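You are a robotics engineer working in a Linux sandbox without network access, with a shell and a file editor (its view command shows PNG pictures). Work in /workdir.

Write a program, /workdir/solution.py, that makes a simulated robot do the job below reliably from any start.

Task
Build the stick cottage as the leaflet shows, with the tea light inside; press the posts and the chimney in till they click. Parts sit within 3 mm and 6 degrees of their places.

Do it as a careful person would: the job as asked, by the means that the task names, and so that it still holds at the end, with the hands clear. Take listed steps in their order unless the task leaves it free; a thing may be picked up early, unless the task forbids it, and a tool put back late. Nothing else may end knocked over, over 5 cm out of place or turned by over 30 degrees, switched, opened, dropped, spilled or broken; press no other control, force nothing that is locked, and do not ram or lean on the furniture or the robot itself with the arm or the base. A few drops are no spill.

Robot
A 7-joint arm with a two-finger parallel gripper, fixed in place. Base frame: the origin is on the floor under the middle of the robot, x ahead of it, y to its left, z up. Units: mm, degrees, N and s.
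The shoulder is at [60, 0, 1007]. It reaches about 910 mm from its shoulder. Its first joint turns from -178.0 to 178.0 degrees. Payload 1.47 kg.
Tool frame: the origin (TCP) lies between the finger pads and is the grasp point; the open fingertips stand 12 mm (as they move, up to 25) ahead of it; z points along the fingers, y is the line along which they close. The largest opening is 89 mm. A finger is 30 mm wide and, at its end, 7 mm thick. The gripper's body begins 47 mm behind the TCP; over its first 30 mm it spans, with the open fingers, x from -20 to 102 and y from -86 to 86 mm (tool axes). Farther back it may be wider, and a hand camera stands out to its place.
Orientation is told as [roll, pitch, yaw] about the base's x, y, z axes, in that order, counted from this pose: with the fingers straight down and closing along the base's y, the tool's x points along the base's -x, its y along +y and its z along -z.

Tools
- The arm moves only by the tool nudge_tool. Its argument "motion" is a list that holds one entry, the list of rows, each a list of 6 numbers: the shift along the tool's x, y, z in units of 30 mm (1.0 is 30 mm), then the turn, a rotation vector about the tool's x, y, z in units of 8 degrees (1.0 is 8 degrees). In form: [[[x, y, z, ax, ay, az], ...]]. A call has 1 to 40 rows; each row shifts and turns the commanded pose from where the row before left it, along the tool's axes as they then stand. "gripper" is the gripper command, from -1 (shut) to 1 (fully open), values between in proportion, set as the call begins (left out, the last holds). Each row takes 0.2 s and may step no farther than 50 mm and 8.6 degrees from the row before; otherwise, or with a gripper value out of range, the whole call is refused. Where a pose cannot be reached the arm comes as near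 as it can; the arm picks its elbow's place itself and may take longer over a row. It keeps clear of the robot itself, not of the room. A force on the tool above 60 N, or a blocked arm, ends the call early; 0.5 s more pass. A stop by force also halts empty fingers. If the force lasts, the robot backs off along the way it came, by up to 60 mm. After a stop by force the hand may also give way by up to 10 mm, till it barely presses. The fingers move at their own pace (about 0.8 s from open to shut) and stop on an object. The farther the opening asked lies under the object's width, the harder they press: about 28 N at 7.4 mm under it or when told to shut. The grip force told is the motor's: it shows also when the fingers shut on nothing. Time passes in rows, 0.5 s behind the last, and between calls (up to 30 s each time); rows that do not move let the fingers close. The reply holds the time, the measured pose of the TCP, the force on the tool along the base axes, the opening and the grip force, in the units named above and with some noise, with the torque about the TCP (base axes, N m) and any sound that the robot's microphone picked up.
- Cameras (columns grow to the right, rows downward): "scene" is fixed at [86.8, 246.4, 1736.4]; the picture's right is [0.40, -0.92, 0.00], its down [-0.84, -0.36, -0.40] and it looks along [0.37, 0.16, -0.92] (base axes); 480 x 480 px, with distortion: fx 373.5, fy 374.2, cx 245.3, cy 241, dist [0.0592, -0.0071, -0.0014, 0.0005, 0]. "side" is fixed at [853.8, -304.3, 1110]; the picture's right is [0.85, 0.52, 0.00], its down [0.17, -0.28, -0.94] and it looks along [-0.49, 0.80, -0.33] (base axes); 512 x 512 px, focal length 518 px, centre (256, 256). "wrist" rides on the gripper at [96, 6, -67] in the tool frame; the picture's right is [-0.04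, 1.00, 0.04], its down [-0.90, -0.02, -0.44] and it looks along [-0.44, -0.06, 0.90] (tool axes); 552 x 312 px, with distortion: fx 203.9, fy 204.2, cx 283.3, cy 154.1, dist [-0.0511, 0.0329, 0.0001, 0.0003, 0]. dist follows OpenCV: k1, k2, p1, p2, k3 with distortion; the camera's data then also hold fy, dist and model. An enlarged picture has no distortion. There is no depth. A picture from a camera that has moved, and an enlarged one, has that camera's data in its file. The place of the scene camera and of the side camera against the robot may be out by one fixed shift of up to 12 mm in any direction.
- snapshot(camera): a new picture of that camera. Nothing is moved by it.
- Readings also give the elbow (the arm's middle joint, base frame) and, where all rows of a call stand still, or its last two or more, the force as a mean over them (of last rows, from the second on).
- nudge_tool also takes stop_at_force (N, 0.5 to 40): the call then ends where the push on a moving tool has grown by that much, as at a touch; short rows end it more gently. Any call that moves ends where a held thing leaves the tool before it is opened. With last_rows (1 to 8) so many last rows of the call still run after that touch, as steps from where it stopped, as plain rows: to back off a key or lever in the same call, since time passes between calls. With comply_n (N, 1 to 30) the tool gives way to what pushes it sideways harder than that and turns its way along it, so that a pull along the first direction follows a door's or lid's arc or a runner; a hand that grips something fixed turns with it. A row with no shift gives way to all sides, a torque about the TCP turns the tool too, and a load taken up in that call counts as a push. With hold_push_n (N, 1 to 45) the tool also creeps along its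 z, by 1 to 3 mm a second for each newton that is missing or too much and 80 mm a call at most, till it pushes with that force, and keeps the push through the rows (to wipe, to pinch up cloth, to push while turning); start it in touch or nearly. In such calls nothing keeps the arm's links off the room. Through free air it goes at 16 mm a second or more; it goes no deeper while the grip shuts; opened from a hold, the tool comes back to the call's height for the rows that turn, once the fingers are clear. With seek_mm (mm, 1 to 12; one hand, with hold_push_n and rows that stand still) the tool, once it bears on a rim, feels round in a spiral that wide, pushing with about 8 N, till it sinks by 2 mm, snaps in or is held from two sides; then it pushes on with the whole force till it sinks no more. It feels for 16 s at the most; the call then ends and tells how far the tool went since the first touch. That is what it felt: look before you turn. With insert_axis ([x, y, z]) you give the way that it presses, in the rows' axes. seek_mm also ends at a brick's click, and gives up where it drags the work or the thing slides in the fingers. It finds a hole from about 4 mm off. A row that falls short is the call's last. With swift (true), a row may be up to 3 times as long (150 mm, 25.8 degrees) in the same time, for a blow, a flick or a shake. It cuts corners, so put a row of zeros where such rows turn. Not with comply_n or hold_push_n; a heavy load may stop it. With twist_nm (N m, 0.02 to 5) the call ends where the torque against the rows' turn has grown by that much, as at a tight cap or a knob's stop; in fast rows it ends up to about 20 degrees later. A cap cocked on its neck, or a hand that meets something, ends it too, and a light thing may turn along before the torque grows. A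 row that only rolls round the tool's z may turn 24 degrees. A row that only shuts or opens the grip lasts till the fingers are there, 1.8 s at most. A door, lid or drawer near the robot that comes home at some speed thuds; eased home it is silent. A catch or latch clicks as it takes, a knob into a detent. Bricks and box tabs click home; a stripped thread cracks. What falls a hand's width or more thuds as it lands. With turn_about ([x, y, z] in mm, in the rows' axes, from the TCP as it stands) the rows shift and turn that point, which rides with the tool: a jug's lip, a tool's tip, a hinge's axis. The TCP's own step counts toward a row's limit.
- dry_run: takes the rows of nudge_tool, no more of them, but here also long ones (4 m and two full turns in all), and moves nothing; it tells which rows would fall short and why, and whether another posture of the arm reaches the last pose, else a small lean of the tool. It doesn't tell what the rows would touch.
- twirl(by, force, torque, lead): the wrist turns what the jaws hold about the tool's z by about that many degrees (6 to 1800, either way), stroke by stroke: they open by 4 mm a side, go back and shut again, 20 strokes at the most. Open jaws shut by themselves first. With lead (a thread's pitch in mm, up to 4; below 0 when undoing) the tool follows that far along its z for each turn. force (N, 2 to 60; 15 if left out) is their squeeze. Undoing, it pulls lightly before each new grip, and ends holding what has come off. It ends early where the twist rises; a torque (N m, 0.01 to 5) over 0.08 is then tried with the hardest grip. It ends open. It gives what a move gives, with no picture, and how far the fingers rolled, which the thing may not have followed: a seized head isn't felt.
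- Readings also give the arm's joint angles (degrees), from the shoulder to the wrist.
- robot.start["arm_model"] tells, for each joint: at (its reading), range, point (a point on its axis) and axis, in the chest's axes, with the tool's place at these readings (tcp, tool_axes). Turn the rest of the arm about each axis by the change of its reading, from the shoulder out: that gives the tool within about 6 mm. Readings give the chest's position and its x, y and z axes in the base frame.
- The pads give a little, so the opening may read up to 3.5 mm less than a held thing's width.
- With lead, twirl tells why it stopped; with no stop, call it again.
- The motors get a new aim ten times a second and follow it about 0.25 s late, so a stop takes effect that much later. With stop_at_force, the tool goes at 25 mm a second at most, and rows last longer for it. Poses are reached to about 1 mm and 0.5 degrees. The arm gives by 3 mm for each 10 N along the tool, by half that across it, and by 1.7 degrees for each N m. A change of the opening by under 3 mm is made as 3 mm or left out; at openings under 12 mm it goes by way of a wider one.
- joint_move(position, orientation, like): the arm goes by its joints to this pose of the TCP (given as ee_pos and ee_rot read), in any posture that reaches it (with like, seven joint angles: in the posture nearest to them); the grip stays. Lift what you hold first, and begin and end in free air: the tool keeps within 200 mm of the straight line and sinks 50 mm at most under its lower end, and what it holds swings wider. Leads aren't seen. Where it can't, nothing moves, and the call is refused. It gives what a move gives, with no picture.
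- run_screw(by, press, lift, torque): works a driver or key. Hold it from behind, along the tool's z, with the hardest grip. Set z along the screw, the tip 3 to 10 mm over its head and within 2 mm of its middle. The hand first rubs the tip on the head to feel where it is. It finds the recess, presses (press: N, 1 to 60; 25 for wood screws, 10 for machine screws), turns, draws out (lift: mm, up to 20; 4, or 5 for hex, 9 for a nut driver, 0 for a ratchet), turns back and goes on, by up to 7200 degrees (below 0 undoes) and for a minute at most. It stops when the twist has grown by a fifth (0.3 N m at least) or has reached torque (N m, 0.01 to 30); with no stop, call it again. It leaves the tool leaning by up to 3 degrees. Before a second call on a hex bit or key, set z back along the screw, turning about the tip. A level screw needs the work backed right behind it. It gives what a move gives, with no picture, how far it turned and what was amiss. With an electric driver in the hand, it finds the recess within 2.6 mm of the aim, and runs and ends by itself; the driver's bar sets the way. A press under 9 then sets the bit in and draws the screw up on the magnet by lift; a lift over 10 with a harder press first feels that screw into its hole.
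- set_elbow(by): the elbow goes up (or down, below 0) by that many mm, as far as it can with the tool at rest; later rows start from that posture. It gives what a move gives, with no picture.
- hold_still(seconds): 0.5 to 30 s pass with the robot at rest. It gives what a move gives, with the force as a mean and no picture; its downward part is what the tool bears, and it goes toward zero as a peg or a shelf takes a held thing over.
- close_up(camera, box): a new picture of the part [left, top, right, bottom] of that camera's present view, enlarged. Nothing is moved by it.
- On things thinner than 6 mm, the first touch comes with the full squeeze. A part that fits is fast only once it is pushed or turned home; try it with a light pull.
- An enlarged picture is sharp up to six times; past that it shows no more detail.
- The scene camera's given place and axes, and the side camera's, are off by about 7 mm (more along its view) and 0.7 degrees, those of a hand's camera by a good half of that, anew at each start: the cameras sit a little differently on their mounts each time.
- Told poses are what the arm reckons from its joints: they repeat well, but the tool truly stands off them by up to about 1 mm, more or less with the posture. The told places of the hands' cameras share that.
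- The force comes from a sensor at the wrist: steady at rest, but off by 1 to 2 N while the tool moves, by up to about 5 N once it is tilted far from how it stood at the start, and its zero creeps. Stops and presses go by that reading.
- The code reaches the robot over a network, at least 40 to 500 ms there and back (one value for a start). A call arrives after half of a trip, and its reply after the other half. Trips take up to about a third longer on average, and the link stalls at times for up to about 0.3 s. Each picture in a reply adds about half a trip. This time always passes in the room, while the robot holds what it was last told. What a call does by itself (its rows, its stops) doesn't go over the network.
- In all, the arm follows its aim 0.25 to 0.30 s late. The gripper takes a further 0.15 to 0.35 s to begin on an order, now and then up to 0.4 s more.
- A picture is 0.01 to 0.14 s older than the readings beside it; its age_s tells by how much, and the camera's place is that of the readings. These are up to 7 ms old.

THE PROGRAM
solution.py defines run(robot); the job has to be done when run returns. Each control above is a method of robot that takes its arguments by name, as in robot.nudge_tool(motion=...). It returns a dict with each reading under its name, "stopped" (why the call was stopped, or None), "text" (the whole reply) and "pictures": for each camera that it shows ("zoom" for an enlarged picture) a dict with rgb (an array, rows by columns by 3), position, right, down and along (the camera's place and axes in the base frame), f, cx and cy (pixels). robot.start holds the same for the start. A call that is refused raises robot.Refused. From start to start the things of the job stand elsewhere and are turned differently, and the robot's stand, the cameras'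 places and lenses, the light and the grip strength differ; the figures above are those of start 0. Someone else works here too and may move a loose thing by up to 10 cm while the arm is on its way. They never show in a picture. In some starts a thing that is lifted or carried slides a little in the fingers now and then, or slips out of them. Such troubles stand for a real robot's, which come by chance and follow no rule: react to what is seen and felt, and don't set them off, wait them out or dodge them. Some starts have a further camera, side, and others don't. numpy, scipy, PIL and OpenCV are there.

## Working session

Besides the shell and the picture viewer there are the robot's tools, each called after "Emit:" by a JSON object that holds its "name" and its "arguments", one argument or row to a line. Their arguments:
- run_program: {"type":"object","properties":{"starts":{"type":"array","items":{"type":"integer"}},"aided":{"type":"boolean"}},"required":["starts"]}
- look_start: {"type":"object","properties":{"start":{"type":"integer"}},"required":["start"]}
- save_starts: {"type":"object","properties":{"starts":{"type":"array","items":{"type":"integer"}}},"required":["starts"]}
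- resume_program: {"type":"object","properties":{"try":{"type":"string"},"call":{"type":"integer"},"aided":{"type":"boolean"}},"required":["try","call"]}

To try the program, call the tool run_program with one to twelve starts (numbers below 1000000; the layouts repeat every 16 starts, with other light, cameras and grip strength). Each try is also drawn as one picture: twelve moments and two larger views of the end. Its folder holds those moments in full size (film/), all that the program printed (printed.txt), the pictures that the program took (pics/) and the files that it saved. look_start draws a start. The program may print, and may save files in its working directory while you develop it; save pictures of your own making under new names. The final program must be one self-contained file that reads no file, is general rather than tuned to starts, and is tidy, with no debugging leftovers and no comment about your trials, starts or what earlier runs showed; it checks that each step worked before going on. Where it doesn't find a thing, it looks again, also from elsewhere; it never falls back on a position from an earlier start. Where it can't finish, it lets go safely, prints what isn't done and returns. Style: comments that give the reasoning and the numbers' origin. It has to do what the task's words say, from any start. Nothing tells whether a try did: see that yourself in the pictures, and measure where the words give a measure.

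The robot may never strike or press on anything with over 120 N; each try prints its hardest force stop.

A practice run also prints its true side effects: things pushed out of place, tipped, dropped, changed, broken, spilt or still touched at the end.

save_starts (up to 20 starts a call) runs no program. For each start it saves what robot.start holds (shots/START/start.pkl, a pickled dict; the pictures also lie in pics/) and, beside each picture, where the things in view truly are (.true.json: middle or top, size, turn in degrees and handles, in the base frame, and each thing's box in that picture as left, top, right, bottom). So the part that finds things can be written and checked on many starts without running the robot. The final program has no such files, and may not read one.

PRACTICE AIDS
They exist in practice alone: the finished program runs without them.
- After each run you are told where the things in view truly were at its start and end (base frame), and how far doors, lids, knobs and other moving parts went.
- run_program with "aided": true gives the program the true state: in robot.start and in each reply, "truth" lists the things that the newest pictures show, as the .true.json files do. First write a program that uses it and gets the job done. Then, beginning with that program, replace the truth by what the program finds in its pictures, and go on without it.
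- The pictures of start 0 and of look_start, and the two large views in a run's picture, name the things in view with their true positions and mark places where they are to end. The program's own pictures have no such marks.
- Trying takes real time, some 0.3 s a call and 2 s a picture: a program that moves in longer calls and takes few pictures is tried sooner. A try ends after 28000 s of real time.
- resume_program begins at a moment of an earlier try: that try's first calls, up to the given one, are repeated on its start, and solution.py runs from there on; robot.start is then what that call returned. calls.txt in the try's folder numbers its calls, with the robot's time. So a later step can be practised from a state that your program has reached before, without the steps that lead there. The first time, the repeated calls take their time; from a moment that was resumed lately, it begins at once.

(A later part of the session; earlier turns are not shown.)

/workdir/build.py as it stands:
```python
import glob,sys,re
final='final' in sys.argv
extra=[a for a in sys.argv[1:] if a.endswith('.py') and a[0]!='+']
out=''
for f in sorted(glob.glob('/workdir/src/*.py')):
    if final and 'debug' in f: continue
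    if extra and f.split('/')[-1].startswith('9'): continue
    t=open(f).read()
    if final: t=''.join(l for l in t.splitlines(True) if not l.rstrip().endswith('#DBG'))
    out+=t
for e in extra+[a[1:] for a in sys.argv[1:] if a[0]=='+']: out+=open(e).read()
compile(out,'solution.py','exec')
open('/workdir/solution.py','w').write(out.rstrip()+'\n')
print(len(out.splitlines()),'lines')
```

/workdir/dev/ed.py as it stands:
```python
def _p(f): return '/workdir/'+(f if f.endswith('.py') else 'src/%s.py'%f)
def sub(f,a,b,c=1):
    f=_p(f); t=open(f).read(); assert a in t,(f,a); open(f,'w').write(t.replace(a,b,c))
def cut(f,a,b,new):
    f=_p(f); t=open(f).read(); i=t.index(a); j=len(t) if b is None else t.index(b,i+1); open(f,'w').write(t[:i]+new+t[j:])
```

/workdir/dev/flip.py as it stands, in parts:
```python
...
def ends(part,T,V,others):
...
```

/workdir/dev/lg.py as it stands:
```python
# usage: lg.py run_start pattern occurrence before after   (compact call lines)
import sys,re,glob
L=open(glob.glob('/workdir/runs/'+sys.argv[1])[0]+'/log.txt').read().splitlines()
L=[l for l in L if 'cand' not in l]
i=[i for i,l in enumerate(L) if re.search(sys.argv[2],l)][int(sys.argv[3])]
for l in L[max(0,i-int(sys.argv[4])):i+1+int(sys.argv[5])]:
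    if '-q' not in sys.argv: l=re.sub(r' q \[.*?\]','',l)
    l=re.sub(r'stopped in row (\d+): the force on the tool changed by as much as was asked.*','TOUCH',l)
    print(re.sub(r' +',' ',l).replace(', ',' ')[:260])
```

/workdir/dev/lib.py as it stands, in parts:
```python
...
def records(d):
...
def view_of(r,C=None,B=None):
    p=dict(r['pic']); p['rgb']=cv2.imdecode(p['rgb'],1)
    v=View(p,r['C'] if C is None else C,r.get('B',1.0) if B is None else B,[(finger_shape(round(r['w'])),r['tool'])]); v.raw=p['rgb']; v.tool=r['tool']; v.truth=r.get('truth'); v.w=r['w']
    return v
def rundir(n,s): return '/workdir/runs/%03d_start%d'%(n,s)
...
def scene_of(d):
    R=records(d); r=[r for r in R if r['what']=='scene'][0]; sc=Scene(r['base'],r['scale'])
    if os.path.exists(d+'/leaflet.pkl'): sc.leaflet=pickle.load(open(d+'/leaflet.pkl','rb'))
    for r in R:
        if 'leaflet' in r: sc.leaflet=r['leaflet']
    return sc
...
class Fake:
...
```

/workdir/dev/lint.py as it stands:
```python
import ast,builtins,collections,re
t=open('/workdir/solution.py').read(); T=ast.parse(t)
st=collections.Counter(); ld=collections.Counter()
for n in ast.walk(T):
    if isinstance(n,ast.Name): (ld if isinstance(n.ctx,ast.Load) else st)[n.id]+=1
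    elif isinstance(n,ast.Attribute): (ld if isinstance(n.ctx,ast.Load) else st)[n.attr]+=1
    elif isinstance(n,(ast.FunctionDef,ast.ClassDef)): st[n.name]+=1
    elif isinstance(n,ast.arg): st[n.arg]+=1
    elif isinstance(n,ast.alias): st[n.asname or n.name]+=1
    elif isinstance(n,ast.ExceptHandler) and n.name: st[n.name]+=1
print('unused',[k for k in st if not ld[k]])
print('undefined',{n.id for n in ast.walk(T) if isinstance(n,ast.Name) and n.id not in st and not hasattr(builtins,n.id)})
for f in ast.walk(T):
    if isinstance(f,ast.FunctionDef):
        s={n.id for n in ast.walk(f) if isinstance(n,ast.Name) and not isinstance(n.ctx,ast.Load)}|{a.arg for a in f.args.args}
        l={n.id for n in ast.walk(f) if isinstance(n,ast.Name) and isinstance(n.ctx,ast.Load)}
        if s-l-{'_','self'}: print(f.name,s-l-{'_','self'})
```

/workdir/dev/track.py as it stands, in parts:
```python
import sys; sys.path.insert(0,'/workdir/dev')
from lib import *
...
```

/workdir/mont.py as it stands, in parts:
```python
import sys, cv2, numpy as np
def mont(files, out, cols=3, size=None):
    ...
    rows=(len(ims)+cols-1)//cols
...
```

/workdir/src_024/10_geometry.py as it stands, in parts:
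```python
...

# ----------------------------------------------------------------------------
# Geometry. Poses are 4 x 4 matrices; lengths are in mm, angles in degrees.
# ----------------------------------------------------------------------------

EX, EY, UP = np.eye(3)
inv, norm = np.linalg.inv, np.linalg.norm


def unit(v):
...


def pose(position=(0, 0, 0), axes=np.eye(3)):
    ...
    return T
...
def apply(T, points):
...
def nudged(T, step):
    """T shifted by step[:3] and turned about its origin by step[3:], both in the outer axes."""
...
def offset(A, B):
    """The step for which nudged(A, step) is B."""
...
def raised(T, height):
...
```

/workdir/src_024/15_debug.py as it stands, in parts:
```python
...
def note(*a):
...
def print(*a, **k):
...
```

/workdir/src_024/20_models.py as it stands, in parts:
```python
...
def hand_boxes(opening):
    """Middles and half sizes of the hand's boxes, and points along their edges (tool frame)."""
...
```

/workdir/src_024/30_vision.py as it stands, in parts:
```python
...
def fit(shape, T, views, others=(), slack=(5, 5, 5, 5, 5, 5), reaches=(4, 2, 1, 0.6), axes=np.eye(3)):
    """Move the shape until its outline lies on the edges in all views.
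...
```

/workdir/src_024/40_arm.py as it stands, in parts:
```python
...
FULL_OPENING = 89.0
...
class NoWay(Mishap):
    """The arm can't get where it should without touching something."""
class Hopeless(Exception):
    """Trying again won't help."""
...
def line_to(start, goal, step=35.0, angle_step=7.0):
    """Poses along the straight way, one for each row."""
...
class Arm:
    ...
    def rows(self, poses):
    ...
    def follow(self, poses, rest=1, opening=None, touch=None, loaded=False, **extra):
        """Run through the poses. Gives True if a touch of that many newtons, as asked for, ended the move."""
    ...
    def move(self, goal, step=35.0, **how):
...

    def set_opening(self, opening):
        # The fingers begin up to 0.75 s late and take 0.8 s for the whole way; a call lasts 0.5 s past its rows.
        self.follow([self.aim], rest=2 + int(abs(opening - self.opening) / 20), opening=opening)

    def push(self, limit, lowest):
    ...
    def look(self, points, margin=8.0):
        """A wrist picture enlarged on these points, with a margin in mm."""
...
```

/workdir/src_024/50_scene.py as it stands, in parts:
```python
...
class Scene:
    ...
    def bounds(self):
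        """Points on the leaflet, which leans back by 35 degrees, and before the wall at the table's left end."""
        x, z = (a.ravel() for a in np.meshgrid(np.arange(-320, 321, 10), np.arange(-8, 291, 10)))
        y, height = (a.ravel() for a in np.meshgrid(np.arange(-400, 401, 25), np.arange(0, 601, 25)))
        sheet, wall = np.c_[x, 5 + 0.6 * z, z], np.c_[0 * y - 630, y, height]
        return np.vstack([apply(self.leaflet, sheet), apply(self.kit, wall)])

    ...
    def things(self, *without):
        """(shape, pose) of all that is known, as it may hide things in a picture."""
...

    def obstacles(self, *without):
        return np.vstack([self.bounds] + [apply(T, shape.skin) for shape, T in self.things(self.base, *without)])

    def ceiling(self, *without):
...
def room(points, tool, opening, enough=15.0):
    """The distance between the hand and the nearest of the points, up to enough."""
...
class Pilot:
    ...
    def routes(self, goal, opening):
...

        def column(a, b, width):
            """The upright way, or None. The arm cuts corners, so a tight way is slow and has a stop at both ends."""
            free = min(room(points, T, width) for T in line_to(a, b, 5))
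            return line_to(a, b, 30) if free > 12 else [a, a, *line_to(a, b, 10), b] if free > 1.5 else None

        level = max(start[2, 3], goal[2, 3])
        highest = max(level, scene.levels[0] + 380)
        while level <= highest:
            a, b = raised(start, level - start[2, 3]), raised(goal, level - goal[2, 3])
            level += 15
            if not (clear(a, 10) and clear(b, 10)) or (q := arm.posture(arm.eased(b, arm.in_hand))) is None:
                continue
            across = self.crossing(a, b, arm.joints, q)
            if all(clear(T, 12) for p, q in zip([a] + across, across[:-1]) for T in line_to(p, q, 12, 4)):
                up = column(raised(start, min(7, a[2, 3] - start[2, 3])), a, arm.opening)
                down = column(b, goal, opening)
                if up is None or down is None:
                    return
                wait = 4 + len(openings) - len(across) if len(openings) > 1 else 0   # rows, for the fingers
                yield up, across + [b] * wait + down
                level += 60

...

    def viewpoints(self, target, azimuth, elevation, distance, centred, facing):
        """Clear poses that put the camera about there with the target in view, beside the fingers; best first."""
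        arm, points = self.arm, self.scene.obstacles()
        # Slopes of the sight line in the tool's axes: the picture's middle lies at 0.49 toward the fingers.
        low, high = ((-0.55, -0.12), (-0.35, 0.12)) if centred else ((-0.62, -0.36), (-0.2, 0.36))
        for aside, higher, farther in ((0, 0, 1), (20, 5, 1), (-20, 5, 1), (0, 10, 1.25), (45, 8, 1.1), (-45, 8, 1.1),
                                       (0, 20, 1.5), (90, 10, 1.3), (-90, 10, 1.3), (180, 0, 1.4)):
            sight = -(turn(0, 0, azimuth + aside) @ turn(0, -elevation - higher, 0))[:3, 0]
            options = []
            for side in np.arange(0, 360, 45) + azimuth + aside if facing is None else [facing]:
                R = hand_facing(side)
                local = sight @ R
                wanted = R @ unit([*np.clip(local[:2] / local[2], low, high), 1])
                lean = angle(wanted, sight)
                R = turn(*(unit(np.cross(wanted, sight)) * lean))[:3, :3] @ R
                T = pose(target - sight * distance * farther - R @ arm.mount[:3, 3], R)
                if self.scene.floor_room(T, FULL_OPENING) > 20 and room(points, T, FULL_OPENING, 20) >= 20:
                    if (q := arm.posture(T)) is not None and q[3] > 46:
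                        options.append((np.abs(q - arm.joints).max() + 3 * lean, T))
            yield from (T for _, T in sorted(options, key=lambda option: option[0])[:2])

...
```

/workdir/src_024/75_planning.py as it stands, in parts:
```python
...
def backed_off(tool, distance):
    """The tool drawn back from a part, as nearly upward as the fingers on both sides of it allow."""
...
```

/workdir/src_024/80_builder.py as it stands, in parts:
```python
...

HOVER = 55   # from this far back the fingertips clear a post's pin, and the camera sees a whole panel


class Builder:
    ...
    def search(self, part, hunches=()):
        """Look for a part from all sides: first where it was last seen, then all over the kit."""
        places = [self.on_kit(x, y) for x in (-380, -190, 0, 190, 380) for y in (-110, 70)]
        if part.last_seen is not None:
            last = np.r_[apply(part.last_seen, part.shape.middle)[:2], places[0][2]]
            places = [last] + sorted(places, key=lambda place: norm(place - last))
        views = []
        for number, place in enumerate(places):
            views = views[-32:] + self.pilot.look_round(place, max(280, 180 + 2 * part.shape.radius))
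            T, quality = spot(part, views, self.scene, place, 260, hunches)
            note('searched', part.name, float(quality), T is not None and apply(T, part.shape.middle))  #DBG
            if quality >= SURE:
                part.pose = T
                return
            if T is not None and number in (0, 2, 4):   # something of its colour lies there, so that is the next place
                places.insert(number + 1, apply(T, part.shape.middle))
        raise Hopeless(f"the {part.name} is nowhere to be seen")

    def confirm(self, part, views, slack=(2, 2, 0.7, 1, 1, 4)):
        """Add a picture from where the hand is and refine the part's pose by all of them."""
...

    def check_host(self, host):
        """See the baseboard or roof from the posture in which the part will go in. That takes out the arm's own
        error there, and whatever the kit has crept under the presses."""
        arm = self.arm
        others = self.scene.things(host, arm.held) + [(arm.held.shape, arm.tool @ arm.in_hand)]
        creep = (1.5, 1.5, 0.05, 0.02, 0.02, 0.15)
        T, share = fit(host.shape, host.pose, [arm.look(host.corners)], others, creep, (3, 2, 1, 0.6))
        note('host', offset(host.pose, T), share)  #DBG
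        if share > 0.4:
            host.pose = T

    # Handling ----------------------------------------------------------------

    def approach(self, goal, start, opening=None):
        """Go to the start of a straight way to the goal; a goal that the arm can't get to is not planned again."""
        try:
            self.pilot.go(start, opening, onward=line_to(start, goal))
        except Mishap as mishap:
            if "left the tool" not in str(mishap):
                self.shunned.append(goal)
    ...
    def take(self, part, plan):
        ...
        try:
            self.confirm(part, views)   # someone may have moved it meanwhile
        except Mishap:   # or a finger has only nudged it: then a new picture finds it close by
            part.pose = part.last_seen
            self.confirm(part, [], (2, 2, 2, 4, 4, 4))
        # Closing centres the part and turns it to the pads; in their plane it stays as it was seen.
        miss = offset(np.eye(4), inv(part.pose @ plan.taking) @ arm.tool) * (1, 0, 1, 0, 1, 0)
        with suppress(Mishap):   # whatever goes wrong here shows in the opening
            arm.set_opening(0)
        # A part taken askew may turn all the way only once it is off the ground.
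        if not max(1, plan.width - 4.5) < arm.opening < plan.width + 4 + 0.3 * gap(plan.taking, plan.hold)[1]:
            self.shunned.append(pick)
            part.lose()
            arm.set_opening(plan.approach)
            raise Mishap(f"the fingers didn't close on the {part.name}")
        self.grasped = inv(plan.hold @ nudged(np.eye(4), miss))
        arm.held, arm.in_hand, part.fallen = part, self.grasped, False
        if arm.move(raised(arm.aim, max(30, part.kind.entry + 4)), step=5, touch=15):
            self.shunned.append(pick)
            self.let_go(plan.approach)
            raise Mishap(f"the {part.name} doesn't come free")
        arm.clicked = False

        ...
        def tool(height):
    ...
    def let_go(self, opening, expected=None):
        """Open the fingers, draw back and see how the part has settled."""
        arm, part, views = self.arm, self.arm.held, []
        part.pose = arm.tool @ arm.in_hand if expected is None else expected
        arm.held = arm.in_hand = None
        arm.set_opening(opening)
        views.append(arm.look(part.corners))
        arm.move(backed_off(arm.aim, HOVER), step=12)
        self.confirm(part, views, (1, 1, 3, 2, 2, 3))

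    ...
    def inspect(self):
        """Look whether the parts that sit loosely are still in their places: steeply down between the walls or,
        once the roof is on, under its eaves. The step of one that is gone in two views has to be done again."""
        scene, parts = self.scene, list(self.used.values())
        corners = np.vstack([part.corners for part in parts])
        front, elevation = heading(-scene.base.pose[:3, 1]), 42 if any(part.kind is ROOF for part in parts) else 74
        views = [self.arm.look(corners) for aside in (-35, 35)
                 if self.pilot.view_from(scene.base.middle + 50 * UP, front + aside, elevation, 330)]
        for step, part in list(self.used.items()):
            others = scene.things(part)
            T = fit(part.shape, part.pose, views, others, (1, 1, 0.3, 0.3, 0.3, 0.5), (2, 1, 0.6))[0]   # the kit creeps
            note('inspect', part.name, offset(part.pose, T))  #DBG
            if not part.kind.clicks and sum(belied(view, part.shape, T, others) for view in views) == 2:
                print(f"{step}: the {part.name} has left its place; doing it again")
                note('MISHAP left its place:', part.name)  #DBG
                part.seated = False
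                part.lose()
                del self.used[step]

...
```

```bash
cd /workdir && export OMP_NUM_THREADS=1 OPENBLAS_NUM_THREADS=1; cat > /tmp/e.py <<'E'
import sys; sys.path.insert(0,'/workdir/dev')
from ed import *
# --- scene
sub('50_scene','''# ----------------------------------------------------------------------------


@dataclass(eq=False)''','''# ----------------------------------------------------------------------------

HOVER = 55    # from this far back the fingertips clear a post's pin, and the camera sees a whole panel
WALL = -630   # along the kit board from its middle: a little before the room's wall at the table's left end


@dataclass(eq=False)''')
sub('80_builder','''HOVER = 55   # from this far back the fingertips clear a post's pin, and the camera sees a whole panel

''','')
sub('50_scene','''"""Points on the leaflet, which leans back by 35 degrees, and before the wall at the table's left end."""''','''"""Points on the leaflet, which leans back by 35 degrees, and before the room's wall."""''')
sub('50_scene','np.c_[0 * y - 630, y, height]','np.c_[0 * y + WALL, y, height]')
sub('50_scene','''    def obstacles(self, *without):
        return np.vstack([self.bounds] + [apply(T, shape.skin) for shape, T in self.things(self.base, *without)])
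''','''    def skins(self, *without):
        return np.vstack([apply(T, shape.skin) for shape, T in self.things(self.base, *without)])

    def obstacles(self, *without):
        return np.vstack([self.bounds, self.skins(*without)])

    def off_wall(self, tool):
        """The pose, shifted by as much as keeps the open hand 15 mm off the room's wall."""
        nearest = apply(inv(self.kit) @ tool, hand_boxes(round(FULL_OPENING))[2])[:, 0].min()
        return pose(self.kit[:3, 0] * max(0, WALL + 15 - nearest)) @ tool
''')
sub('50_scene','''        def column(a, b, width):
            """The upright way, or None. The arm cuts corners, so a tight way is slow and has a stop at both ends."""
            free = min(room(points, T, width) for T in line_to(a, b, 5))''','''        def column(a, b, width, past):
            """The upright way, or None. The arm cuts corners, so a tight way is slow and has a stop at both ends."""
            free = min(room(past, T, width) for T in line_to(a, b, 5))''')
sub('50_scene','''            a, b = raised(start, level - start[2, 3]), raised(goal, level - goal[2, 3])
''','''            a, b = (scene.off_wall(raised(T, level - T[2, 3])) for T in (start, goal))
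''')
sub('50_scene','''                up = column(raised(start, min(7, a[2, 3] - start[2, 3])), a, arm.opening)
                down = column(b, goal, opening)
''','''                # However near the hand is to the wall or the leaflet, going up takes it no nearer.
                up = column(raised(start, min(7, a[2, 3] - start[2, 3])), a, arm.opening, scene.skins(held))
                down = column(b, goal, opening, points)
''')
sub('50_scene','''    def viewpoints(self''','''    def withdraw(self):
        """Draw the empty hand back from a part; where the wall or the leaflet is in the way, go on upward."""
        way, bounds = [self.arm.aim], self.scene.bounds
        for _ in range(5):
            back = backed_off(way[-1], HOVER / 5)
            way.append(back if room(bounds, back, self.arm.opening) > 5 else raised(way[-1], HOVER / 5))
        self.arm.follow(way[1:])

    def viewpoints(self''')
# --- arm
sub('40_arm','''    def set_opening(self, opening):
        # The fingers begin up to 0.75 s late and take 0.8 s for the whole way; a call lasts 0.5 s past its rows.
        self.follow([self.aim], rest=2 + int(abs(opening - self.opening) / 20), opening=opening)
''','''    def set_opening(self, opening, **how):
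        # The fingers begin up to 0.75 s late and take 0.8 s for the whole way; a call lasts 0.5 s past its rows.
        self.follow([self.aim], rest=2 + int(abs(opening - self.opening) / 20), opening=opening, **how)

    def grip(self):
        """Shut the fingers and give way to the sideways load that this brings. A few newtons at the top of a panel
        wedge it in its holder, and lifting it would then drag the kit."""
        free = self.force
        self.set_opening(0, loaded=True)
        for _ in range(3):
            if norm(load := np.clip(self.force - free, -8, 8) * (1, 1, 0)) < 1.5:
                break
            self.move(pose(0.3 * load) @ self.aim, rest=2, loaded=True)   # the arm gives by up to 3 mm for 10 N
''')
# --- builder
sub('80_builder','''            arm.set_opening(0)
        # A part taken''','''            arm.grip()
        # A part taken''')
sub('80_builder','''        if arm.move(raised(arm.aim, max(30, part.kind.entry + 4)), step=5, touch=15):
            self.shunned.append(pick)
            self.let_go''','''        low, high = arm.aim, raised(arm.aim, max(30, part.kind.entry + 4))
        if all(arm.move(high, step=5, touch=15) for _ in range(3)):   # at each stop the hand gives way, which may help
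            self.shunned.append(pick)
            arm.move(low, step=5, touch=5)
            self.let_go''')
sub('80_builder','''        arm.move(backed_off(arm.aim, HOVER), step=12)
        self.confirm(part, views''','''        self.pilot.withdraw()
        self.confirm(part, views''')
sub('80_builder','''            arm.move(backed_off(arm.aim, HOVER), step=12)
''','''            self.pilot.withdraw()
''')
cut('80_builder','    def check_host(self','    # Handling','''    def track(self, host, views, others):
        """Refine the pose of the baseboard, the holders or the roof. The kit creeps under the presses and may have
        been dragged by some millimetres; what is built goes along with the baseboard."""
        creep = (1.5, 1.5, 0.05, 0.02, 0.02, 0.15)
        T, share = fit(host.shape, host.pose, views, others, creep, (3, 2, 1, 0.6))
        if share < 0.75:
            dragged = fit(host.shape, host.pose, views, others, np.multiply(creep, 3), (9, 7, 5, 3, 2, 1, 0.6))
            note('   dragged', offset(host.pose, dragged[0]), dragged[1])  #DBG
            if dragged[1] > max(0.5, share + 0.15):
                T, share = dragged
        note('host', offset(host.pose, T), share)  #DBG
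        if share > 0.4:
            step = T @ inv(host.pose)
            for part in (host, *(p for p in self.scene.parts if p.seated and host is self.scene.base)):
                part.pose = step @ part.pose

    def check_host(self, host):
        """See the host from the posture in which the part will go in. That takes out the arm's own error there."""
        arm = self.arm
        others = self.scene.things(host, arm.held) + [(arm.held.shape, arm.tool @ arm.in_hand)]
        self.track(host, [arm.look(host.corners)], others)

''')
sub('80_builder','''        for step, part in list(self.used.items()):
            others = scene.things(part)
            T = fit(part.shape, part.pose, views, others, (1, 1, 0.3, 0.3, 0.3, 0.5), (2, 1, 0.6))[0]   # the kit creeps
''','''        self.track(scene.base, views, scene.things(scene.base))
        for step, part in list(self.used.items()):
            others = scene.things(part)
            T = fit(part.shape, part.pose, views, others, (1, 1, 0.3, 0.3, 0.3, 0.5), (3, 2, 1, 0.6))[0]   # it has play
''')
sub('80_builder','''        corners = np.vstack([part.corners for part in parts])
''','''        corners = np.vstack([part.corners for part in (scene.base, *parts)])
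''')
E
python3 /tmp/e.py && python3 build.py && python3 dev/lint.py; cat > /tmp/t.py <<'E'
# replay host pictures with a displaced first guess
import sys; sys.path.insert(0,'/workdir/dev')
from lib import *
rng=np.random.default_rng(0)
for d in [rundir(25,411),rundir(25,402),rundir(20,308)]:
    R=records(d); P=[r for r in R if r['what']=='pic']; sc=scene_of(d); B=Builder(Arm(Fake(d)),sc); out=[]
    for r in R:
        if r['what']=='plan': base=r['base']; goal=r['goal']
        if r['what']=='hold' and r['name']!='chimney' and r['at']<len(P):
            v=view_of(P[r['at']])
            if norm((v.tool@r['H']-goal)[:2,3])>8: continue
            for p,T in zip(sc.parts,r['poses']): p.pose=T
            part=sc.parts[r['index']]; others=sc.things(sc.base,part)+[(part.shape,v.tool@r['H'])]
            sc.base.pose=base; B.track(sc.base,[v],others); ref=sc.base.pose; e=[]
            for mag in (3,5,7):
                sc.base.pose=nudged(ref,np.r_[unit(rng.normal(size=2))*mag,0,0,0,rng.normal()*.3]); t0=time.time(); B.track(sc.base,[v],others); e.append('%.1f'%norm((sc.base.pose-ref)[:3,3]))
            out.append(r['name'][:2]+' '+'/'.join(e))
    print(d[-3:],'; '.join(out),'%.1fs'%(time.time()-t0))
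E
python3 /tmp/t.py
```

```text
2283 lines
unused ['run', '__init__', '__getattr__', '__str__', '_', 'dev_part']
undefined set()
__init__ {'_LOG'}
411 po 0.0/0.4/0.3; po 0.0/0.1/0.1; po 0.0/0.3/0.6; po 0.1/0.1/0.0; te 0.1/0.4/0.3; pl 0.2/0.1/0.1; wi 0.0/0.1/0.1; wi 0.1/0.1/0.1; do 0.7/0.4/0.2; ro 0.8/4.8/6.9; fe 0.0/0.1/0.1; fe 0.1/0.1/0.0 0.1s
402 po 0.0/0.3/0.3; po 0.2/0.1/0.0; po 0.0/0.1/0.1; po 0.2/0.2/0.2; po 0.1/0.0/0.0; te 1.1/0.1/0.1; pl 0.1/0.0/0.0; wi 0.0/0.1/0.1; wi 0.1/0.1/0.1; do 0.1/0.0/0.0; ro 0.6/0.1/7.0; fe 0.1/0.1/0.1; fe 0.2/0.1/0.1 0.1s
308 po 0.0/0.0/0.0; po 0.1/0.1/0.1; po 0.0/0.0/0.0; po 0.0/0.1/0.1; te 0.0/0.1/0.0; pl 0.0/0.0/0.0; wi 0.0/0.2/0.1; wi 0.6/0.1/0.1; do 0.0/0.1/0.1; ro 0.0/0.0/0.0; fe 0.1/0.1/0.1; fe 0.1/0.1/0.0; fe 0.0/0.1/0.0 0.1s
```

```bash
cd /workdir && cat > /tmp/e.py <<'E'
import sys; sys.path.insert(0,'/workdir/dev')
from ed import *
sub('80_builder','''        raise Hopeless(f"the {part.name} is nowhere to be seen")''','''        if not views:
            raise NoWay("there is no clear way to any viewpoint")
        raise Hopeless(f"the {part.name} is nowhere to be seen")''')
E
python3 /tmp/e.py && python3 build.py && df -h /workdir | tail -1 && du -sh runs
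```

```text
2285 lines
/dev/vda        252G  7.6G   74G  10% /
6.0G	runs
```

Emit:
{"name": "run_program", "arguments": {
  "starts": [404,411,420,427,436,443,412,413,414,415],
  "aided": true
}}

```text
start 404: the program ran to its end; ended at 832 s after 588 calls; force stops 0; side effects: none; picture: runs/026_start404/film.png
truly, at the start (base frame, mm): plain wall panel middle [344.0, 689.0, 769.0], turned -40.0 degrees; window panel middle [236.0, 780.0, 769.0], turned -40.0 degrees; window panel middle [278.0, 610.0, 769.0], turned -40.0 degrees; door panel middle [191.0, 683.0, 769.0], turned 58.0 degrees; battery tea light middle [514.0, 335.0, 750.0], turned -27.0 degrees; stick roof middle [607.0, 396.0, 765.0], turned -131.0 degrees; picket fence middle [631.0, 205.0, 754.0], turned 140.0 degrees; picket fence middle [690.0, 297.0, 754.0], turned 143.0 degrees; grooved post middle [238.0, 503.0, 783.0], turned -40.0 degrees; grooved post middle [193.0, 540.0, 783.0], turned 141.0 degrees; grooved post middle [122.0, 579.0, 781.0], turned 132.0 degrees; grooved post middle [104.0, 615.0, 783.0], turned -40.0 degrees; chimney middle [684.0, 191.0, 740.0], turned -101.0 degrees
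truly, at the end (base frame, mm): plain wall panel middle [486.0, 565.0, 784.0], turned -40.0 degrees; window panel middle [406.0, 558.0, 784.0], turned -130.0 degrees; window panel middle [493.0, 485.0, 784.0], turned -130.0 degrees; door panel middle [413.0, 479.0, 784.0], turned -40.0 degrees; battery tea light middle [449.0, 522.0, 758.0], turned -25.0 degrees; stick roof middle [450.0, 521.0, 860.0], turned -40.0 degrees; picket fence middle [415.0, 404.0, 758.0], turned 139.0 degrees; picket fence middle [340.0, 466.0, 758.0], turned 140.0 degrees; grooved post middle [442.0, 601.0, 786.0], turned -40.0 degrees; grooved post middle [529.0, 529.0, 786.0], turned 139.0 degrees; grooved post middle [370.0, 515.0, 786.0], turned 140.0 degrees; grooved post middle [456.0, 442.0, 786.0], turned -40.0 degrees; chimney middle [450.0, 521.0, 901.0], turned -31.0 degrees; cottage kit board middle [421.0, 487.0, 737.0], turned -40.0 degrees; garden baseboard middle [432.0, 502.0, 740.0], turned -40.0 degrees
The cottage is built.

start 411: the program ran to its end; ended at 772 s after 492 calls; force stops 0; side effects: none; picture: runs/026_start411/film.png
truly, at the start (base frame, mm): plain wall panel middle [439.0, 629.0, 776.0], turned -48.0 degrees; window panel middle [344.0, 734.0, 776.0], turned -48.0 degrees; window panel middle [362.0, 559.0, 776.0], turned -48.0 degrees; door panel middle [280.0, 657.0, 776.0], turned -24.0 degrees; battery tea light middle [453.0, 211.0, 753.0], turned 159.0 degrees; stick roof middle [685.0, 301.0, 773.0], turned 115.0 degrees; picket fence middle [657.0, 129.0, 761.0], turned 149.0 degrees; picket fence middle [739.0, 170.0, 761.0], turned 133.0 degrees; grooved post middle [306.0, 459.0, 790.0], turned -48.0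 degrees; grooved post middle [267.0, 502.0, 790.0], turned -48.0 degrees; grooved post middle [228.0, 546.0, 790.0], turned -48.0 degrees; grooved post middle [189.0, 589.0, 790.0], turned -48.0 degrees; chimney middle [536.0, 183.0, 747.0], turned 31.0 degrees
truly, at the end (base frame, mm): plain wall panel middle [563.0, 488.0, 792.0], turned -48.0 degrees; window panel middle [483.0, 491.0, 792.0], turned -138.0 degrees; window panel middle [559.0, 407.0, 792.0], turned -138.0 degrees; door panel middle [479.0, 411.0, 792.0], turned -48.0 degrees; battery tea light middle [521.0, 449.0, 765.0], turned -97.0 degrees; stick roof middle [521.0, 448.0, 867.0], turned 132.0 degrees; picket fence middle [403.0, 409.0, 765.0], turned 132.0 degrees; picket fence middle [469.0, 337.0, 765.0], turned -48.0 degrees; grooved post middle [525.0, 529.0, 793.0], turned -48.0 degrees; grooved post middle [601.0, 445.0, 793.0], turned -48.0 degrees; grooved post middle [441.0, 453.0, 793.0], turned -47.0 degrees; grooved post middle [517.0, 369.0, 793.0], turned -48.0 degrees; chimney middle [521.0, 448.0, 908.0], turned 123.0 degrees; cottage kit board middle [488.0, 419.0, 744.0], turned -48.0 degrees; garden baseboard middle [501.0, 432.0, 747.0], turned -48.0 degrees
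The cottage is built.

start 420: the program ran to its end; ended at 856 s after 577 calls; force stops 0; side effects: none; picture: runs/026_start420/film.png
truly, at the start (base frame, mm): plain wall panel middle [344.0, 689.0, 769.0], turned -40.0 degrees; window panel middle [236.0, 780.0, 769.0], turned -40.0 degrees; window panel middle [278.0, 610.0, 769.0], turned -40.0 degrees; door panel middle [191.0, 683.0, 769.0], turned 58.0 degrees; battery tea light middle [514.0, 335.0, 750.0], turned -27.0 degrees; stick roof middle [607.0, 396.0, 765.0], turned -131.0 degrees; picket fence middle [631.0, 205.0, 754.0], turned 140.0 degrees; picket fence middle [690.0, 297.0, 754.0], turned 143.0 degrees; grooved post middle [238.0, 503.0, 783.0], turned -40.0 degrees; grooved post middle [193.0, 540.0, 783.0], turned 141.0 degrees; grooved post middle [122.0, 579.0, 781.0], turned 132.0 degrees; grooved post middle [104.0, 615.0, 783.0], turned -40.0 degrees; chimney middle [684.0, 191.0, 740.0], turned -101.0 degrees
truly, at the end (base frame, mm): plain wall panel middle [488.0, 568.0, 784.0], turned -40.0 degrees; window panel middle [409.0, 561.0, 784.0], turned -130.0 degrees; window panel middle [495.0, 488.0, 784.0], turned -130.0 degrees; door panel middle [416.0, 481.0, 784.0], turned -40.0 degrees; battery tea light middle [452.0, 524.0, 758.0], turned -34.0 degrees; stick roof middle [452.0, 524.0, 860.0], turned -40.0 degrees; picket fence middle [417.0, 407.0, 758.0], turned 141.0 degrees; picket fence middle [342.0, 469.0, 758.0], turned 139.0 degrees; grooved post middle [445.0, 604.0, 786.0], turned -40.0 degrees; grooved post middle [531.0, 531.0, 786.0], turned 140.0 degrees; grooved post middle [373.0, 517.0, 786.0], turned 140.0 degrees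; grooved post middle [459.0, 445.0, 786.0], turned -40.0 degrees; chimney middle [452.0, 524.0, 901.0], turned 150.0 degrees; cottage kit board middle [422.0, 490.0, 737.0], turned -40.0 degrees; garden baseboard middle [435.0, 504.0, 740.0], turned -40.0 degrees
The cottage is built.

start 427: the program ran to its end; ended at 712 s after 555 calls; force stops 0; side effects: none; picture: runs/026_start427/film.png
truly, at the start (base frame, mm): plain wall panel middle [439.0, 629.0, 776.0], turned -48.0 degrees; window panel middle [344.0, 734.0, 776.0], turned -48.0 degrees; window panel middle [362.0, 559.0, 776.0], turned -48.0 degrees; door panel middle [280.0, 657.0, 776.0], turned -24.0 degrees; battery tea light middle [453.0, 211.0, 753.0], turned 159.0 degrees; stick roof middle [685.0, 301.0, 773.0], turned 115.0 degrees; picket fence middle [657.0, 129.0, 761.0], turned 149.0 degrees; picket fence middle [739.0, 170.0, 761.0], turned 133.0 degrees; grooved post middle [306.0, 459.0, 790.0], turned -48.0 degrees; grooved post middle [267.0, 502.0, 790.0], turned -48.0 degrees; grooved post middle [228.0, 546.0, 790.0], turned -48.0 degrees; grooved post middle [189.0, 589.0, 790.0], turned -48.0 degrees; chimney middle [536.0, 183.0, 747.0], turned 31.0 degrees; cottage kit board middle [488.0, 419.0, 744.0], turned -48.0 degrees; garden baseboard middle [502.0, 431.0, 747.0], turned -48.0 degrees
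truly, at the end (base frame, mm): plain wall panel middle [563.0, 487.0, 792.0], turned -48.0 degrees; window panel middle [483.0, 491.0, 792.0], turned -138.0 degrees; window panel middle [559.0, 407.0, 792.0], turned -138.0 degrees; door panel middle [480.0, 410.0, 792.0], turned -48.0 degrees; battery tea light middle [521.0, 449.0, 765.0], turned -95.0 degrees; stick roof middle [520.0, 449.0, 867.0], turned 132.0 degrees; picket fence middle [404.0, 410.0, 765.0], turned 132.0 degrees; picket fence middle [470.0, 336.0, 765.0], turned -48.0 degrees; grooved post middle [525.0, 528.0, 793.0], turned -48.0 degrees; grooved post middle [601.0, 444.0, 793.0], turned -48.0 degrees; grooved post middle [441.0, 453.0, 793.0], turned -48.0 degrees; grooved post middle [517.0, 369.0, 793.0], turned -48.0 degrees; chimney middle [520.0, 449.0, 908.0], turned 123.0 degrees; cottage kit board middle [488.0, 419.0, 744.0], turned -48.0 degrees; garden baseboard middle [502.0, 431.0, 747.0], turned -48.0 degrees
The cottage is built.

start 436: the program ran to its end; ended at 793 s after 518 calls; force stops 0; side effects: none; picture: runs/026_start436/film.png
truly, at the start (base frame, mm): plain wall panel middle [344.0, 689.0, 769.0], turned -40.0 degrees; window panel middle [236.0, 780.0, 769.0], turned -40.0 degrees; window panel middle [278.0, 610.0, 769.0], turned -40.0 degrees; door panel middle [191.0, 683.0, 769.0], turned 58.0 degrees; battery tea light middle [514.0, 335.0, 750.0], turned -27.0 degrees; stick roof middle [607.0, 396.0, 765.0], turned -131.0 degrees; picket fence middle [631.0, 205.0, 754.0], turned 140.0 degrees; picket fence middle [690.0, 297.0, 754.0], turned 143.0 degrees; grooved post middle [238.0, 503.0, 783.0], turned -40.0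 degrees; grooved post middle [193.0, 540.0, 783.0], turned 141.0 degrees; grooved post middle [122.0, 579.0, 781.0], turned 132.0 degrees; grooved post middle [104.0, 615.0, 783.0], turned -40.0 degrees; chimney middle [686.0, 191.0, 740.0], turned -101.0 degrees; cottage kit board middle [422.0, 490.0, 737.0], turned -40.0 degrees
truly, at the end (base frame, mm): plain wall panel middle [484.0, 566.0, 784.0], turned -40.0 degrees; window panel middle [405.0, 559.0, 784.0], turned -130.0 degrees; window panel middle [492.0, 487.0, 784.0], turned -130.0 degrees; door panel middle [412.0, 480.0, 784.0], turned -40.0 degrees; battery tea light middle [448.0, 522.0, 758.0], turned -33.0 degrees; stick roof middle [449.0, 523.0, 860.0], turned -40.0 degrees; picket fence middle [413.0, 405.0, 758.0], turned 140.0 degrees; picket fence middle [339.0, 467.0, 758.0], turned 141.0 degrees; grooved post middle [441.0, 602.0, 786.0], turned -40.0 degrees; grooved post middle [528.0, 530.0, 786.0], turned 140.0 degrees; grooved post middle [369.0, 516.0, 786.0], turned 140.0 degrees; grooved post middle [456.0, 444.0, 786.0], turned -40.0 degrees; chimney middle [449.0, 523.0, 901.0], turned 146.0 degrees; cottage kit board middle [420.0, 488.0, 737.0], turned -39.0 degrees; garden baseboard middle [432.0, 503.0, 740.0], turned -40.0 degrees
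The cottage is built.

start 443: the program ran to its end; ended at 743 s after 462 calls; force stops 0; side effects: none; picture: runs/026_start443/film.png
truly, at the start (base frame, mm): plain wall panel middle [439.0, 629.0, 776.0], turned -48.0 degrees; window panel middle [344.0, 734.0, 776.0], turned -48.0 degrees; window panel middle [362.0, 559.0, 776.0], turned -48.0 degrees; door panel middle [280.0, 657.0, 776.0], turned -24.0 degrees; battery tea light middle [453.0, 211.0, 753.0], turned 159.0 degrees; stick roof middle [685.0, 301.0, 773.0], turned 115.0 degrees; picket fence middle [657.0, 129.0, 761.0], turned 149.0 degrees; picket fence middle [739.0, 170.0, 761.0], turned 133.0 degrees; grooved post middle [306.0, 459.0, 790.0], turned -48.0 degrees; grooved post middle [267.0, 502.0, 790.0], turned -48.0 degrees; grooved post middle [228.0, 546.0, 790.0], turned -48.0 degrees; grooved post middle [189.0, 589.0, 790.0], turned -48.0 degrees; chimney middle [536.0, 187.0, 747.0], turned 31.0 degrees; cottage kit board middle [488.0, 419.0, 744.0], turned -48.0 degrees; garden baseboard middle [502.0, 431.0, 747.0], turned -48.0 degrees
truly, at the end (base frame, mm): plain wall panel middle [562.0, 487.0, 792.0], turned -48.0 degrees; window panel middle [483.0, 491.0, 792.0], turned -138.0 degrees; window panel middle [559.0, 407.0, 792.0], turned -138.0 degrees; door panel middle [479.0, 411.0, 792.0], turned -48.0 degrees; battery tea light middle [521.0, 450.0, 765.0], turned -110.0 degrees; stick roof middle [520.0, 449.0, 867.0], turned 132.0 degrees; picket fence middle [404.0, 410.0, 765.0], turned 132.0 degrees; picket fence middle [470.0, 337.0, 765.0], turned -48.0 degrees; grooved post middle [525.0, 529.0, 793.0], turned -48.0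 degrees; grooved post middle [601.0, 445.0, 793.0], turned -48.0 degrees; grooved post middle [441.0, 453.0, 793.0], turned -48.0 degrees; grooved post middle [517.0, 369.0, 793.0], turned -48.0 degrees; chimney middle [520.0, 449.0, 908.0], turned 124.0 degrees; cottage kit board middle [488.0, 419.0, 744.0], turned -48.0 degrees; garden baseboard middle [501.0, 431.0, 747.0], turned -48.0 degrees
The cottage is built.

start 412: the program ran to its end; ended at 747 s after 562 calls; force stops 0; side effects: none; picture: runs/026_start412/film.png
truly, at the start (base frame, mm): plain wall panel middle [203.0, 613.0, 780.0], turned -41.0 degrees; window panel middle [96.0, 706.0, 780.0], turned -41.0 degrees; window panel middle [136.0, 535.0, 780.0], turned -41.0 degrees; door panel middle [11.0, 635.0, 780.0], turned -122.0 degrees; battery tea light middle [416.0, 156.0, 761.0], turned -58.0 degrees; stick roof middle [501.0, 322.0, 777.0], turned 132.0 degrees; picket fence middle [484.0, 123.0, 765.0], turned 139.0 degrees; picket fence middle [546.0, 177.0, 765.0], turned 134.0 degrees; grooved post middle [110.0, 410.0, 792.0], turned -38.0 degrees; grooved post middle [23.0, 458.0, 792.0], turned -41.0 degrees; grooved post middle [5.0, 504.0, 794.0], turned 139.0 degrees; grooved post middle [-39.0, 542.0, 794.0], turned 139.0 degrees; chimney middle [224.0, 286.0, 751.0], turned 177.0 degrees
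truly, at the end (base frame, mm): plain wall panel middle [345.0, 490.0, 795.0], turned -41.0 degrees; window panel middle [266.0, 484.0, 795.0], turned -131.0 degrees; window panel middle [351.0, 409.0, 795.0], turned -130.0 degrees; door panel middle [272.0, 404.0, 795.0], turned 140.0 degrees; battery tea light middle [308.0, 448.0, 769.0], turned -48.0 degrees; stick roof middle [309.0, 447.0, 871.0], turned 139.0 degrees; picket fence middle [197.0, 393.0, 769.0], turned 139.0 degrees; picket fence middle [272.0, 329.0, 769.0], turned 140.0 degrees; grooved post middle [303.0, 526.0, 797.0], turned -41.0 degrees; grooved post middle [388.0, 452.0, 797.0], turned -41.0 degrees; grooved post middle [229.0, 441.0, 797.0], turned 139.0 degrees; grooved post middle [314.0, 367.0, 797.0], turned 48.0 degrees; chimney middle [309.0, 447.0, 912.0], turned 148.0 degrees; cottage kit board middle [279.0, 412.0, 748.0], turned -41.0 degrees; garden baseboard middle [291.0, 427.0, 751.0], turned -41.0 degrees
The cottage is built.

start 413: the program ran to its end; ended at 913 s after 565 calls; force stops 0; side effects: none; picture: runs/026_start413/film.png
truly, at the start (base frame, mm): plain wall panel middle [450.0, 407.0, 776.0], turned -57.0 degrees; window panel middle [369.0, 531.0, 776.0], turned -57.0 degrees; window panel middle [359.0, 347.0, 776.0], turned -57.0 degrees; door panel middle [277.0, 488.0, 776.0], turned 8.0 degrees; battery tea light middle [465.0, -75.0, 755.0], turned -97.0 degrees; stick roof middle [631.0, 47.0, 772.0], turned -52.0 degrees; picket fence middle [591.0, -169.0, 760.0], turned 123.0 degrees; picket fence middle [653.0, -110.0, 760.0], turned 116.0 degrees; grooved post middle [288.0, 229.0, 788.0], turned -68.0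 degrees; grooved post middle [270.0, 286.0, 788.0], turned 107.0 degrees; grooved post middle [218.0, 354.0, 790.0], turned -57.0 degrees; grooved post middle [185.0, 406.0, 790.0], turned 123.0 degrees; chimney middle [486.0, -123.0, 745.0], turned -127.0 degrees; cottage kit board middle [468.0, 182.0, 742.0], turned -57.0 degrees; garden baseboard middle [484.0, 193.0, 744.0], turned -57.0 degrees
truly, at the end (base frame, mm): plain wall panel middle [558.0, 240.0, 791.0], turned -57.0 degrees; window panel middle [476.0, 257.0, 791.0], turned -147.0 degrees; window panel middle [541.0, 158.0, 791.0], turned -147.0 degrees; door panel middle [459.0, 176.0, 791.0], turned -57.0 degrees; battery tea light middle [509.0, 208.0, 764.0], turned -92.0 degrees; stick roof middle [509.0, 208.0, 871.0], turned -57.0 degrees; picket fence middle [437.0, 100.0, 764.0], turned 124.0 degrees; picket fence middle [380.0, 186.0, 764.0], turned 123.0 degrees; grooved post middle [526.0, 290.0, 793.0], turned -57.0 degrees; grooved post middle [591.0, 190.0, 793.0], turned 32.0 degrees; grooved post middle [426.0, 225.0, 793.0], turned -58.0 degrees; grooved post middle [491.0, 125.0, 793.0], turned 123.0 degrees; chimney middle [509.0, 208.0, 914.0], turned -66.0 degrees; garden baseboard middle [485.0, 192.0, 744.0], turned -57.0 degrees; cottage kit board middle [468.0, 182.0, 742.0], turned -57.0 degrees
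The cottage is built.

start 414: the program ran to its end; ended at 629 s after 479 calls; force stops 0; side effects: none; picture: runs/026_start414/film.png
truly, at the start (base frame, mm): plain wall panel middle [247.0, 574.0, 784.0], turned -42.0 degrees; window panel middle [140.0, 671.0, 784.0], turned -42.0 degrees; window panel middle [176.0, 495.0, 784.0], turned -42.0 degrees; door panel middle [51.0, 574.0, 784.0], turned 180.0 degrees; battery tea light middle [469.0, 172.0, 764.0], turned -138.0 degrees; stick roof middle [526.0, 278.0, 780.0], turned -113.0 degrees; picket fence middle [522.0, 66.0, 769.0], turned 138.0 degrees; picket fence middle [587.0, 137.0, 769.0], turned 138.0 degrees; grooved post middle [130.0, 387.0, 798.0], turned -42.0 degrees; grooved post middle [86.0, 427.0, 798.0], turned -42.0 degrees; grooved post middle [42.0, 467.0, 798.0], turned -42.0 degrees; grooved post middle [-3.0, 507.0, 798.0], turned -42.0 degrees; chimney middle [519.0, 16.0, 754.0], turned -84.0 degrees; garden baseboard middle [332.0, 380.0, 754.0], turned -42.0 degrees; cottage kit board middle [319.0, 366.0, 751.0], turned -42.0 degrees; leaflet middle [537.0, 588.0, 879.0], turned -36.0 degrees
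truly, at the end (base frame, mm): plain wall panel middle [389.0, 444.0, 800.0], turned -42.0 degrees; window panel middle [307.0, 440.0, 800.0], turned -132.0 degrees; window panel middle [393.0, 363.0, 800.0], turned -132.0 degrees; door panel middle [312.0, 358.0, 800.0], turned 138.0 degrees; battery tea light middle [350.0, 401.0, 773.0], turned -133.0 degrees; stick roof middle [351.0, 401.0, 877.0], turned -42.0 degrees; picket fence middle [235.0, 349.0, 773.0], turned 138.0 degrees; picket fence middle [310.0, 282.0, 773.0], turned 137.0 degrees; grooved post middle [346.0, 483.0, 801.0], turned -43.0 degrees; grooved post middle [432.0, 405.0, 801.0], turned -42.0 degrees; grooved post middle [268.0, 397.0, 801.0], turned -42.0 degrees; grooved post middle [354.0, 319.0, 801.0], turned -42.0 degrees; chimney middle [351.0, 401.0, 919.0], turned -51.0 degrees; cottage kit board middle [319.0, 366.0, 751.0], turned -42.0 degrees; garden baseboard middle [332.0, 381.0, 754.0], turned -42.0 degrees
The cottage is built.

start 415: the program ran to its end; ended at 636 s after 498 calls; force stops 0; side effects: none; picture: runs/026_start415/film.png
truly, at the start (base frame, mm): plain wall panel middle [553.0, 513.0, 780.0], turned -52.0 degrees; window panel middle [466.0, 624.0, 780.0], turned -52.0 degrees; window panel middle [482.0, 437.0, 780.0], turned 106.0 degrees; door panel middle [369.0, 570.0, 780.0], turned 47.0 degrees; battery tea light middle [574.0, 114.0, 760.0], turned -84.0 degrees; stick roof middle [724.0, 126.0, 776.0], turned 31.0 degrees; picket fence middle [706.0, -14.0, 765.0], turned 112.0 degrees; picket fence middle [789.0, 18.0, 765.0], turned 131.0 degrees; grooved post middle [415.0, 328.0, 792.0], turned 121.0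 degrees; grooved post middle [374.0, 400.0, 793.0], turned -52.0 degrees; grooved post middle [338.0, 445.0, 793.0], turned -52.0 degrees; grooved post middle [286.0, 513.0, 792.0], turned 56.0 degrees; chimney middle [800.0, -77.0, 742.0], turned -45.0 degrees
truly, at the end (base frame, mm): plain wall panel middle [666.0, 364.0, 795.0], turned -52.0 degrees; window panel middle [587.0, 374.0, 795.0], turned -142.0 degrees; window panel middle [657.0, 285.0, 795.0], turned 38.0 degrees; door panel middle [578.0, 295.0, 795.0], turned -52.0 degrees; battery tea light middle [622.0, 329.0, 769.0], turned -99.0 degrees; stick roof middle [622.0, 331.0, 870.0], turned 128.0 degrees; picket fence middle [504.0, 298.0, 774.0], turned 129.0 degrees; picket fence middle [564.0, 222.0, 769.0], turned -52.0 degrees; grooved post middle [632.0, 409.0, 796.0], turned 128.0 degrees; grooved post middle [701.0, 320.0, 796.0], turned -52.0 degrees; grooved post middle [543.0, 339.0, 796.0], turned -52.0 degrees; grooved post middle [613.0, 251.0, 796.0], turned 38.0 degrees; chimney middle [622.0, 331.0, 911.0], turned 137.0 degrees; cottage kit board middle [587.0, 302.0, 748.0], turned -52.0 degrees; garden baseboard middle [601.0, 314.0, 750.0], turned -52.0 degrees
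The cottage is built.
```

```bash
cd /workdir && export OMP_NUM_THREADS=1 OPENBLAS_NUM_THREADS=1; python3 dev/sm.py 26; python3 dev/lg.py 026_start415 "STEP fence" 1 0 110 | grep -v "evidence" | grep -v "^inspect [^f]" | cut -c1-130 | tr '\n' ';' | sed 's/; shown/ s/g' | tr ';' '\n'
```

```text
404(L4) t830 snaps 5 BUILT creep 2.3 n13 worst 2.8 imney tilt 0| s0.65; wind@324:SLID; door@385:SLID; door@398:rim; chim:detour; fenc@503:rim; fenc@527:SLIP; s0.73
411(L11) t770 snaps 5 BUILT creep 0.8 n13 worst 2.4 imney tilt 0| 
412(L12) t745 snaps 5 BUILT creep 0.8 n13 worst 1.3 panel tilt 0| post@232:SLID; post@242:rim; post@253:the post isn't where it was; s0.83
413(L13) t911 snaps 5 BUILT creep 1.0 n13 worst 1.8 light tilt 0| wind@322:SLIP; s0.83; wind:detour; wind@370:rim; wind@389:SLID; chim@463:SLID; fenc@519:rim; fenc@530:rim; fenc@540:rim
414(L14) t627 snaps 5 BUILT creep 0.8 n13 worst 1.0 light tilt 0| 
415(L15) t634 snaps 5 BUILT creep 0.7 n13 worst 5.5 fence tilt 13| wind@326:rim; chim@377:the chimney isn't where it was; s0.91; fenc@451:SLID
420(L4) t854 snaps 5 BUILT creep 1.3 n13 worst 1.0 panel tilt 0| plai@261:SLIP; s0.80; plai:detour; wind:detour; wind@391:there is no clear way up for the arm; door@436:SLID; roof@457:SLID; chim:detour; fenc@532:SLID
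427(L11) t710 snaps 5 BUILT creep 0.8 n13 worst 2.0 imney tilt 0| door@355:rim; roof@371:SLIP; s0.87; chim@438:SLID; fenc@465:SLIP; s0.79
436(L4) t791 snaps 5 BUILT creep 2.7 n13 worst 1.6 light tilt 0| chim:detour; fenc@473:rim
443(L11) t741 snaps 5 BUILT creep 0.8 n13 worst 1.4 light tilt 0| fenc@444:rim
STEP fence
PLAN fence True 30.25 slant 29.87 30.02 askew 0.00 short 0 w 3.74
 dry: would fall short: row 1 (row 1: joint 7 at its end (1 is at the shoulder)
 short by 53.0 mm and 65.0 degrees
 another postur
 .470 t592/812 [494.3 313.4 904.6] [-1.0 -29.9 -50.6] F [ 0.1 -0.1 -0.5] w 14.10 
 .471 t596/814 [775.2 33.6 841.5] [-0.7 -29.8 -49.1] F [ 0. 0. -0.2] w 22.00 
 pic 152
confirm [ 0.62 -0.17 0.14 0.24 -0.2 -0.04] s 0.98
 .473 t597/815 [776.2 32.7 826.9] [0.0 -29.7 -49.0] F [-0.6 -0.3 -0.4] w 22.00 
 .474 t599/816 [776.1 32.4 787.4] [-0.6 -29.9 -49.2] F [-0.2 -0.5 -0.1] w 22.00 
 pic 153
confirm [ 0.22 -0.1 0.05 0.12 0.02 -0.01] s 0.99 s 0.92
 .476 t602/819 [776.0 32.3 787.3] [-0.6 -29.9 -49.2] F [-0.3 -0.2 -0.1] w 3.60 
 .477 t604/821 [776.3 32.7 816.8] [-0.6 -29.8 -49.2] F [-0.3 -0.4 -0.7] w 3.60 
 .479 t610/829 [575.7 206.2 823.9] [-0.3 -30.1 128.4] F [ 0.4 0. -0.5] w 3.60 
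 pic 154
hold [-0. 0.34 -0. -0.54 -0. 0.24] s 0.83
 .481 t612/831 [575.4 206.8 810.3] [-0.2 -30.1 128.4] F [ 0. 0.1 -0.5] w 3.60 
 pic 155
host [-0.04 -0.3 -0. -0. 0. -0.01] 0.88
 .483 t613/833 [576.0 207.1 805.7] [-0.8 -30.3 128.2] F [ 0.1 0.4 -0.5] w 3.60 
 .484 t615/834 [575.8 206.4 806.1] [-0.8 -30.3 128.2] F [ 0.3 0.3 -0.5] w 3.60 
 .485 t617/838 [575.8 206.3 791.2] [-0.8 -30.3 128.7] F [ 0.1 -0.2 0.1] w 3.60 TOUCH
lowered [ 0.11 -0.14 -0.26]
 .486 t619/841 [575.9 206.3 791.2] [-0.8 -30.3 128.7] F [ 0.2 0. -0.1] w 14.10 
 pic 156
 .488 t621/842 [575.0 206.3 846.3] [-0.8 -30.3 128.7] F [ 0.4 0.2 -0.5] w 14.10 
 pic 157
confirm [-0.01 -0.06 -0.36 0.02 -0.06 0.4 ] s 0.94 s 1.00
sits [-0.04 -0.07 -0.36] 0.40
 .490 t622/843 [575.0 206.3 846.1] [-0.8 -30.3 128.7] F [ 0.3 0.4 -0.6] w 14.10 {'out of reach approached as far as the arm can': 
 .492 t623/844 [574.8 205.3 954.6] [-0.8 -30.3 128.6] F [ 0.2 -0.1 -0.5] w 14.10 
 .493 t629/847 [403.7 222.1 954.2] [28.4 5.3 -77.1] F [ 0.2 0. -0.5] w 88.30 
 pic 158
 .496 t634/850 [467.1 148.0 957.6] [-28.4 5.4 153.4] F [ 0.2 0.2 -0.7] w 88.30 
 pic 159
 dragged [-0.45 -0.3 -0.02 -0.01 0. -0.05] 0.64
host [-0.45 -0.29 -0. -0. 0. -0.05] 0.63 s 0.93 s 0.69 s 0.94 s 0.87 s 0.99 s 0.98
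inspect fence [ 0.7 0.07 0.02 -0. 0.03 0.21] s 0.75 s 0.87
inspect fence [ 0.8 -0.01 0.13 -0.02 0.01 -0.1 ] s 1.00 s 1.00
 pic 160
```

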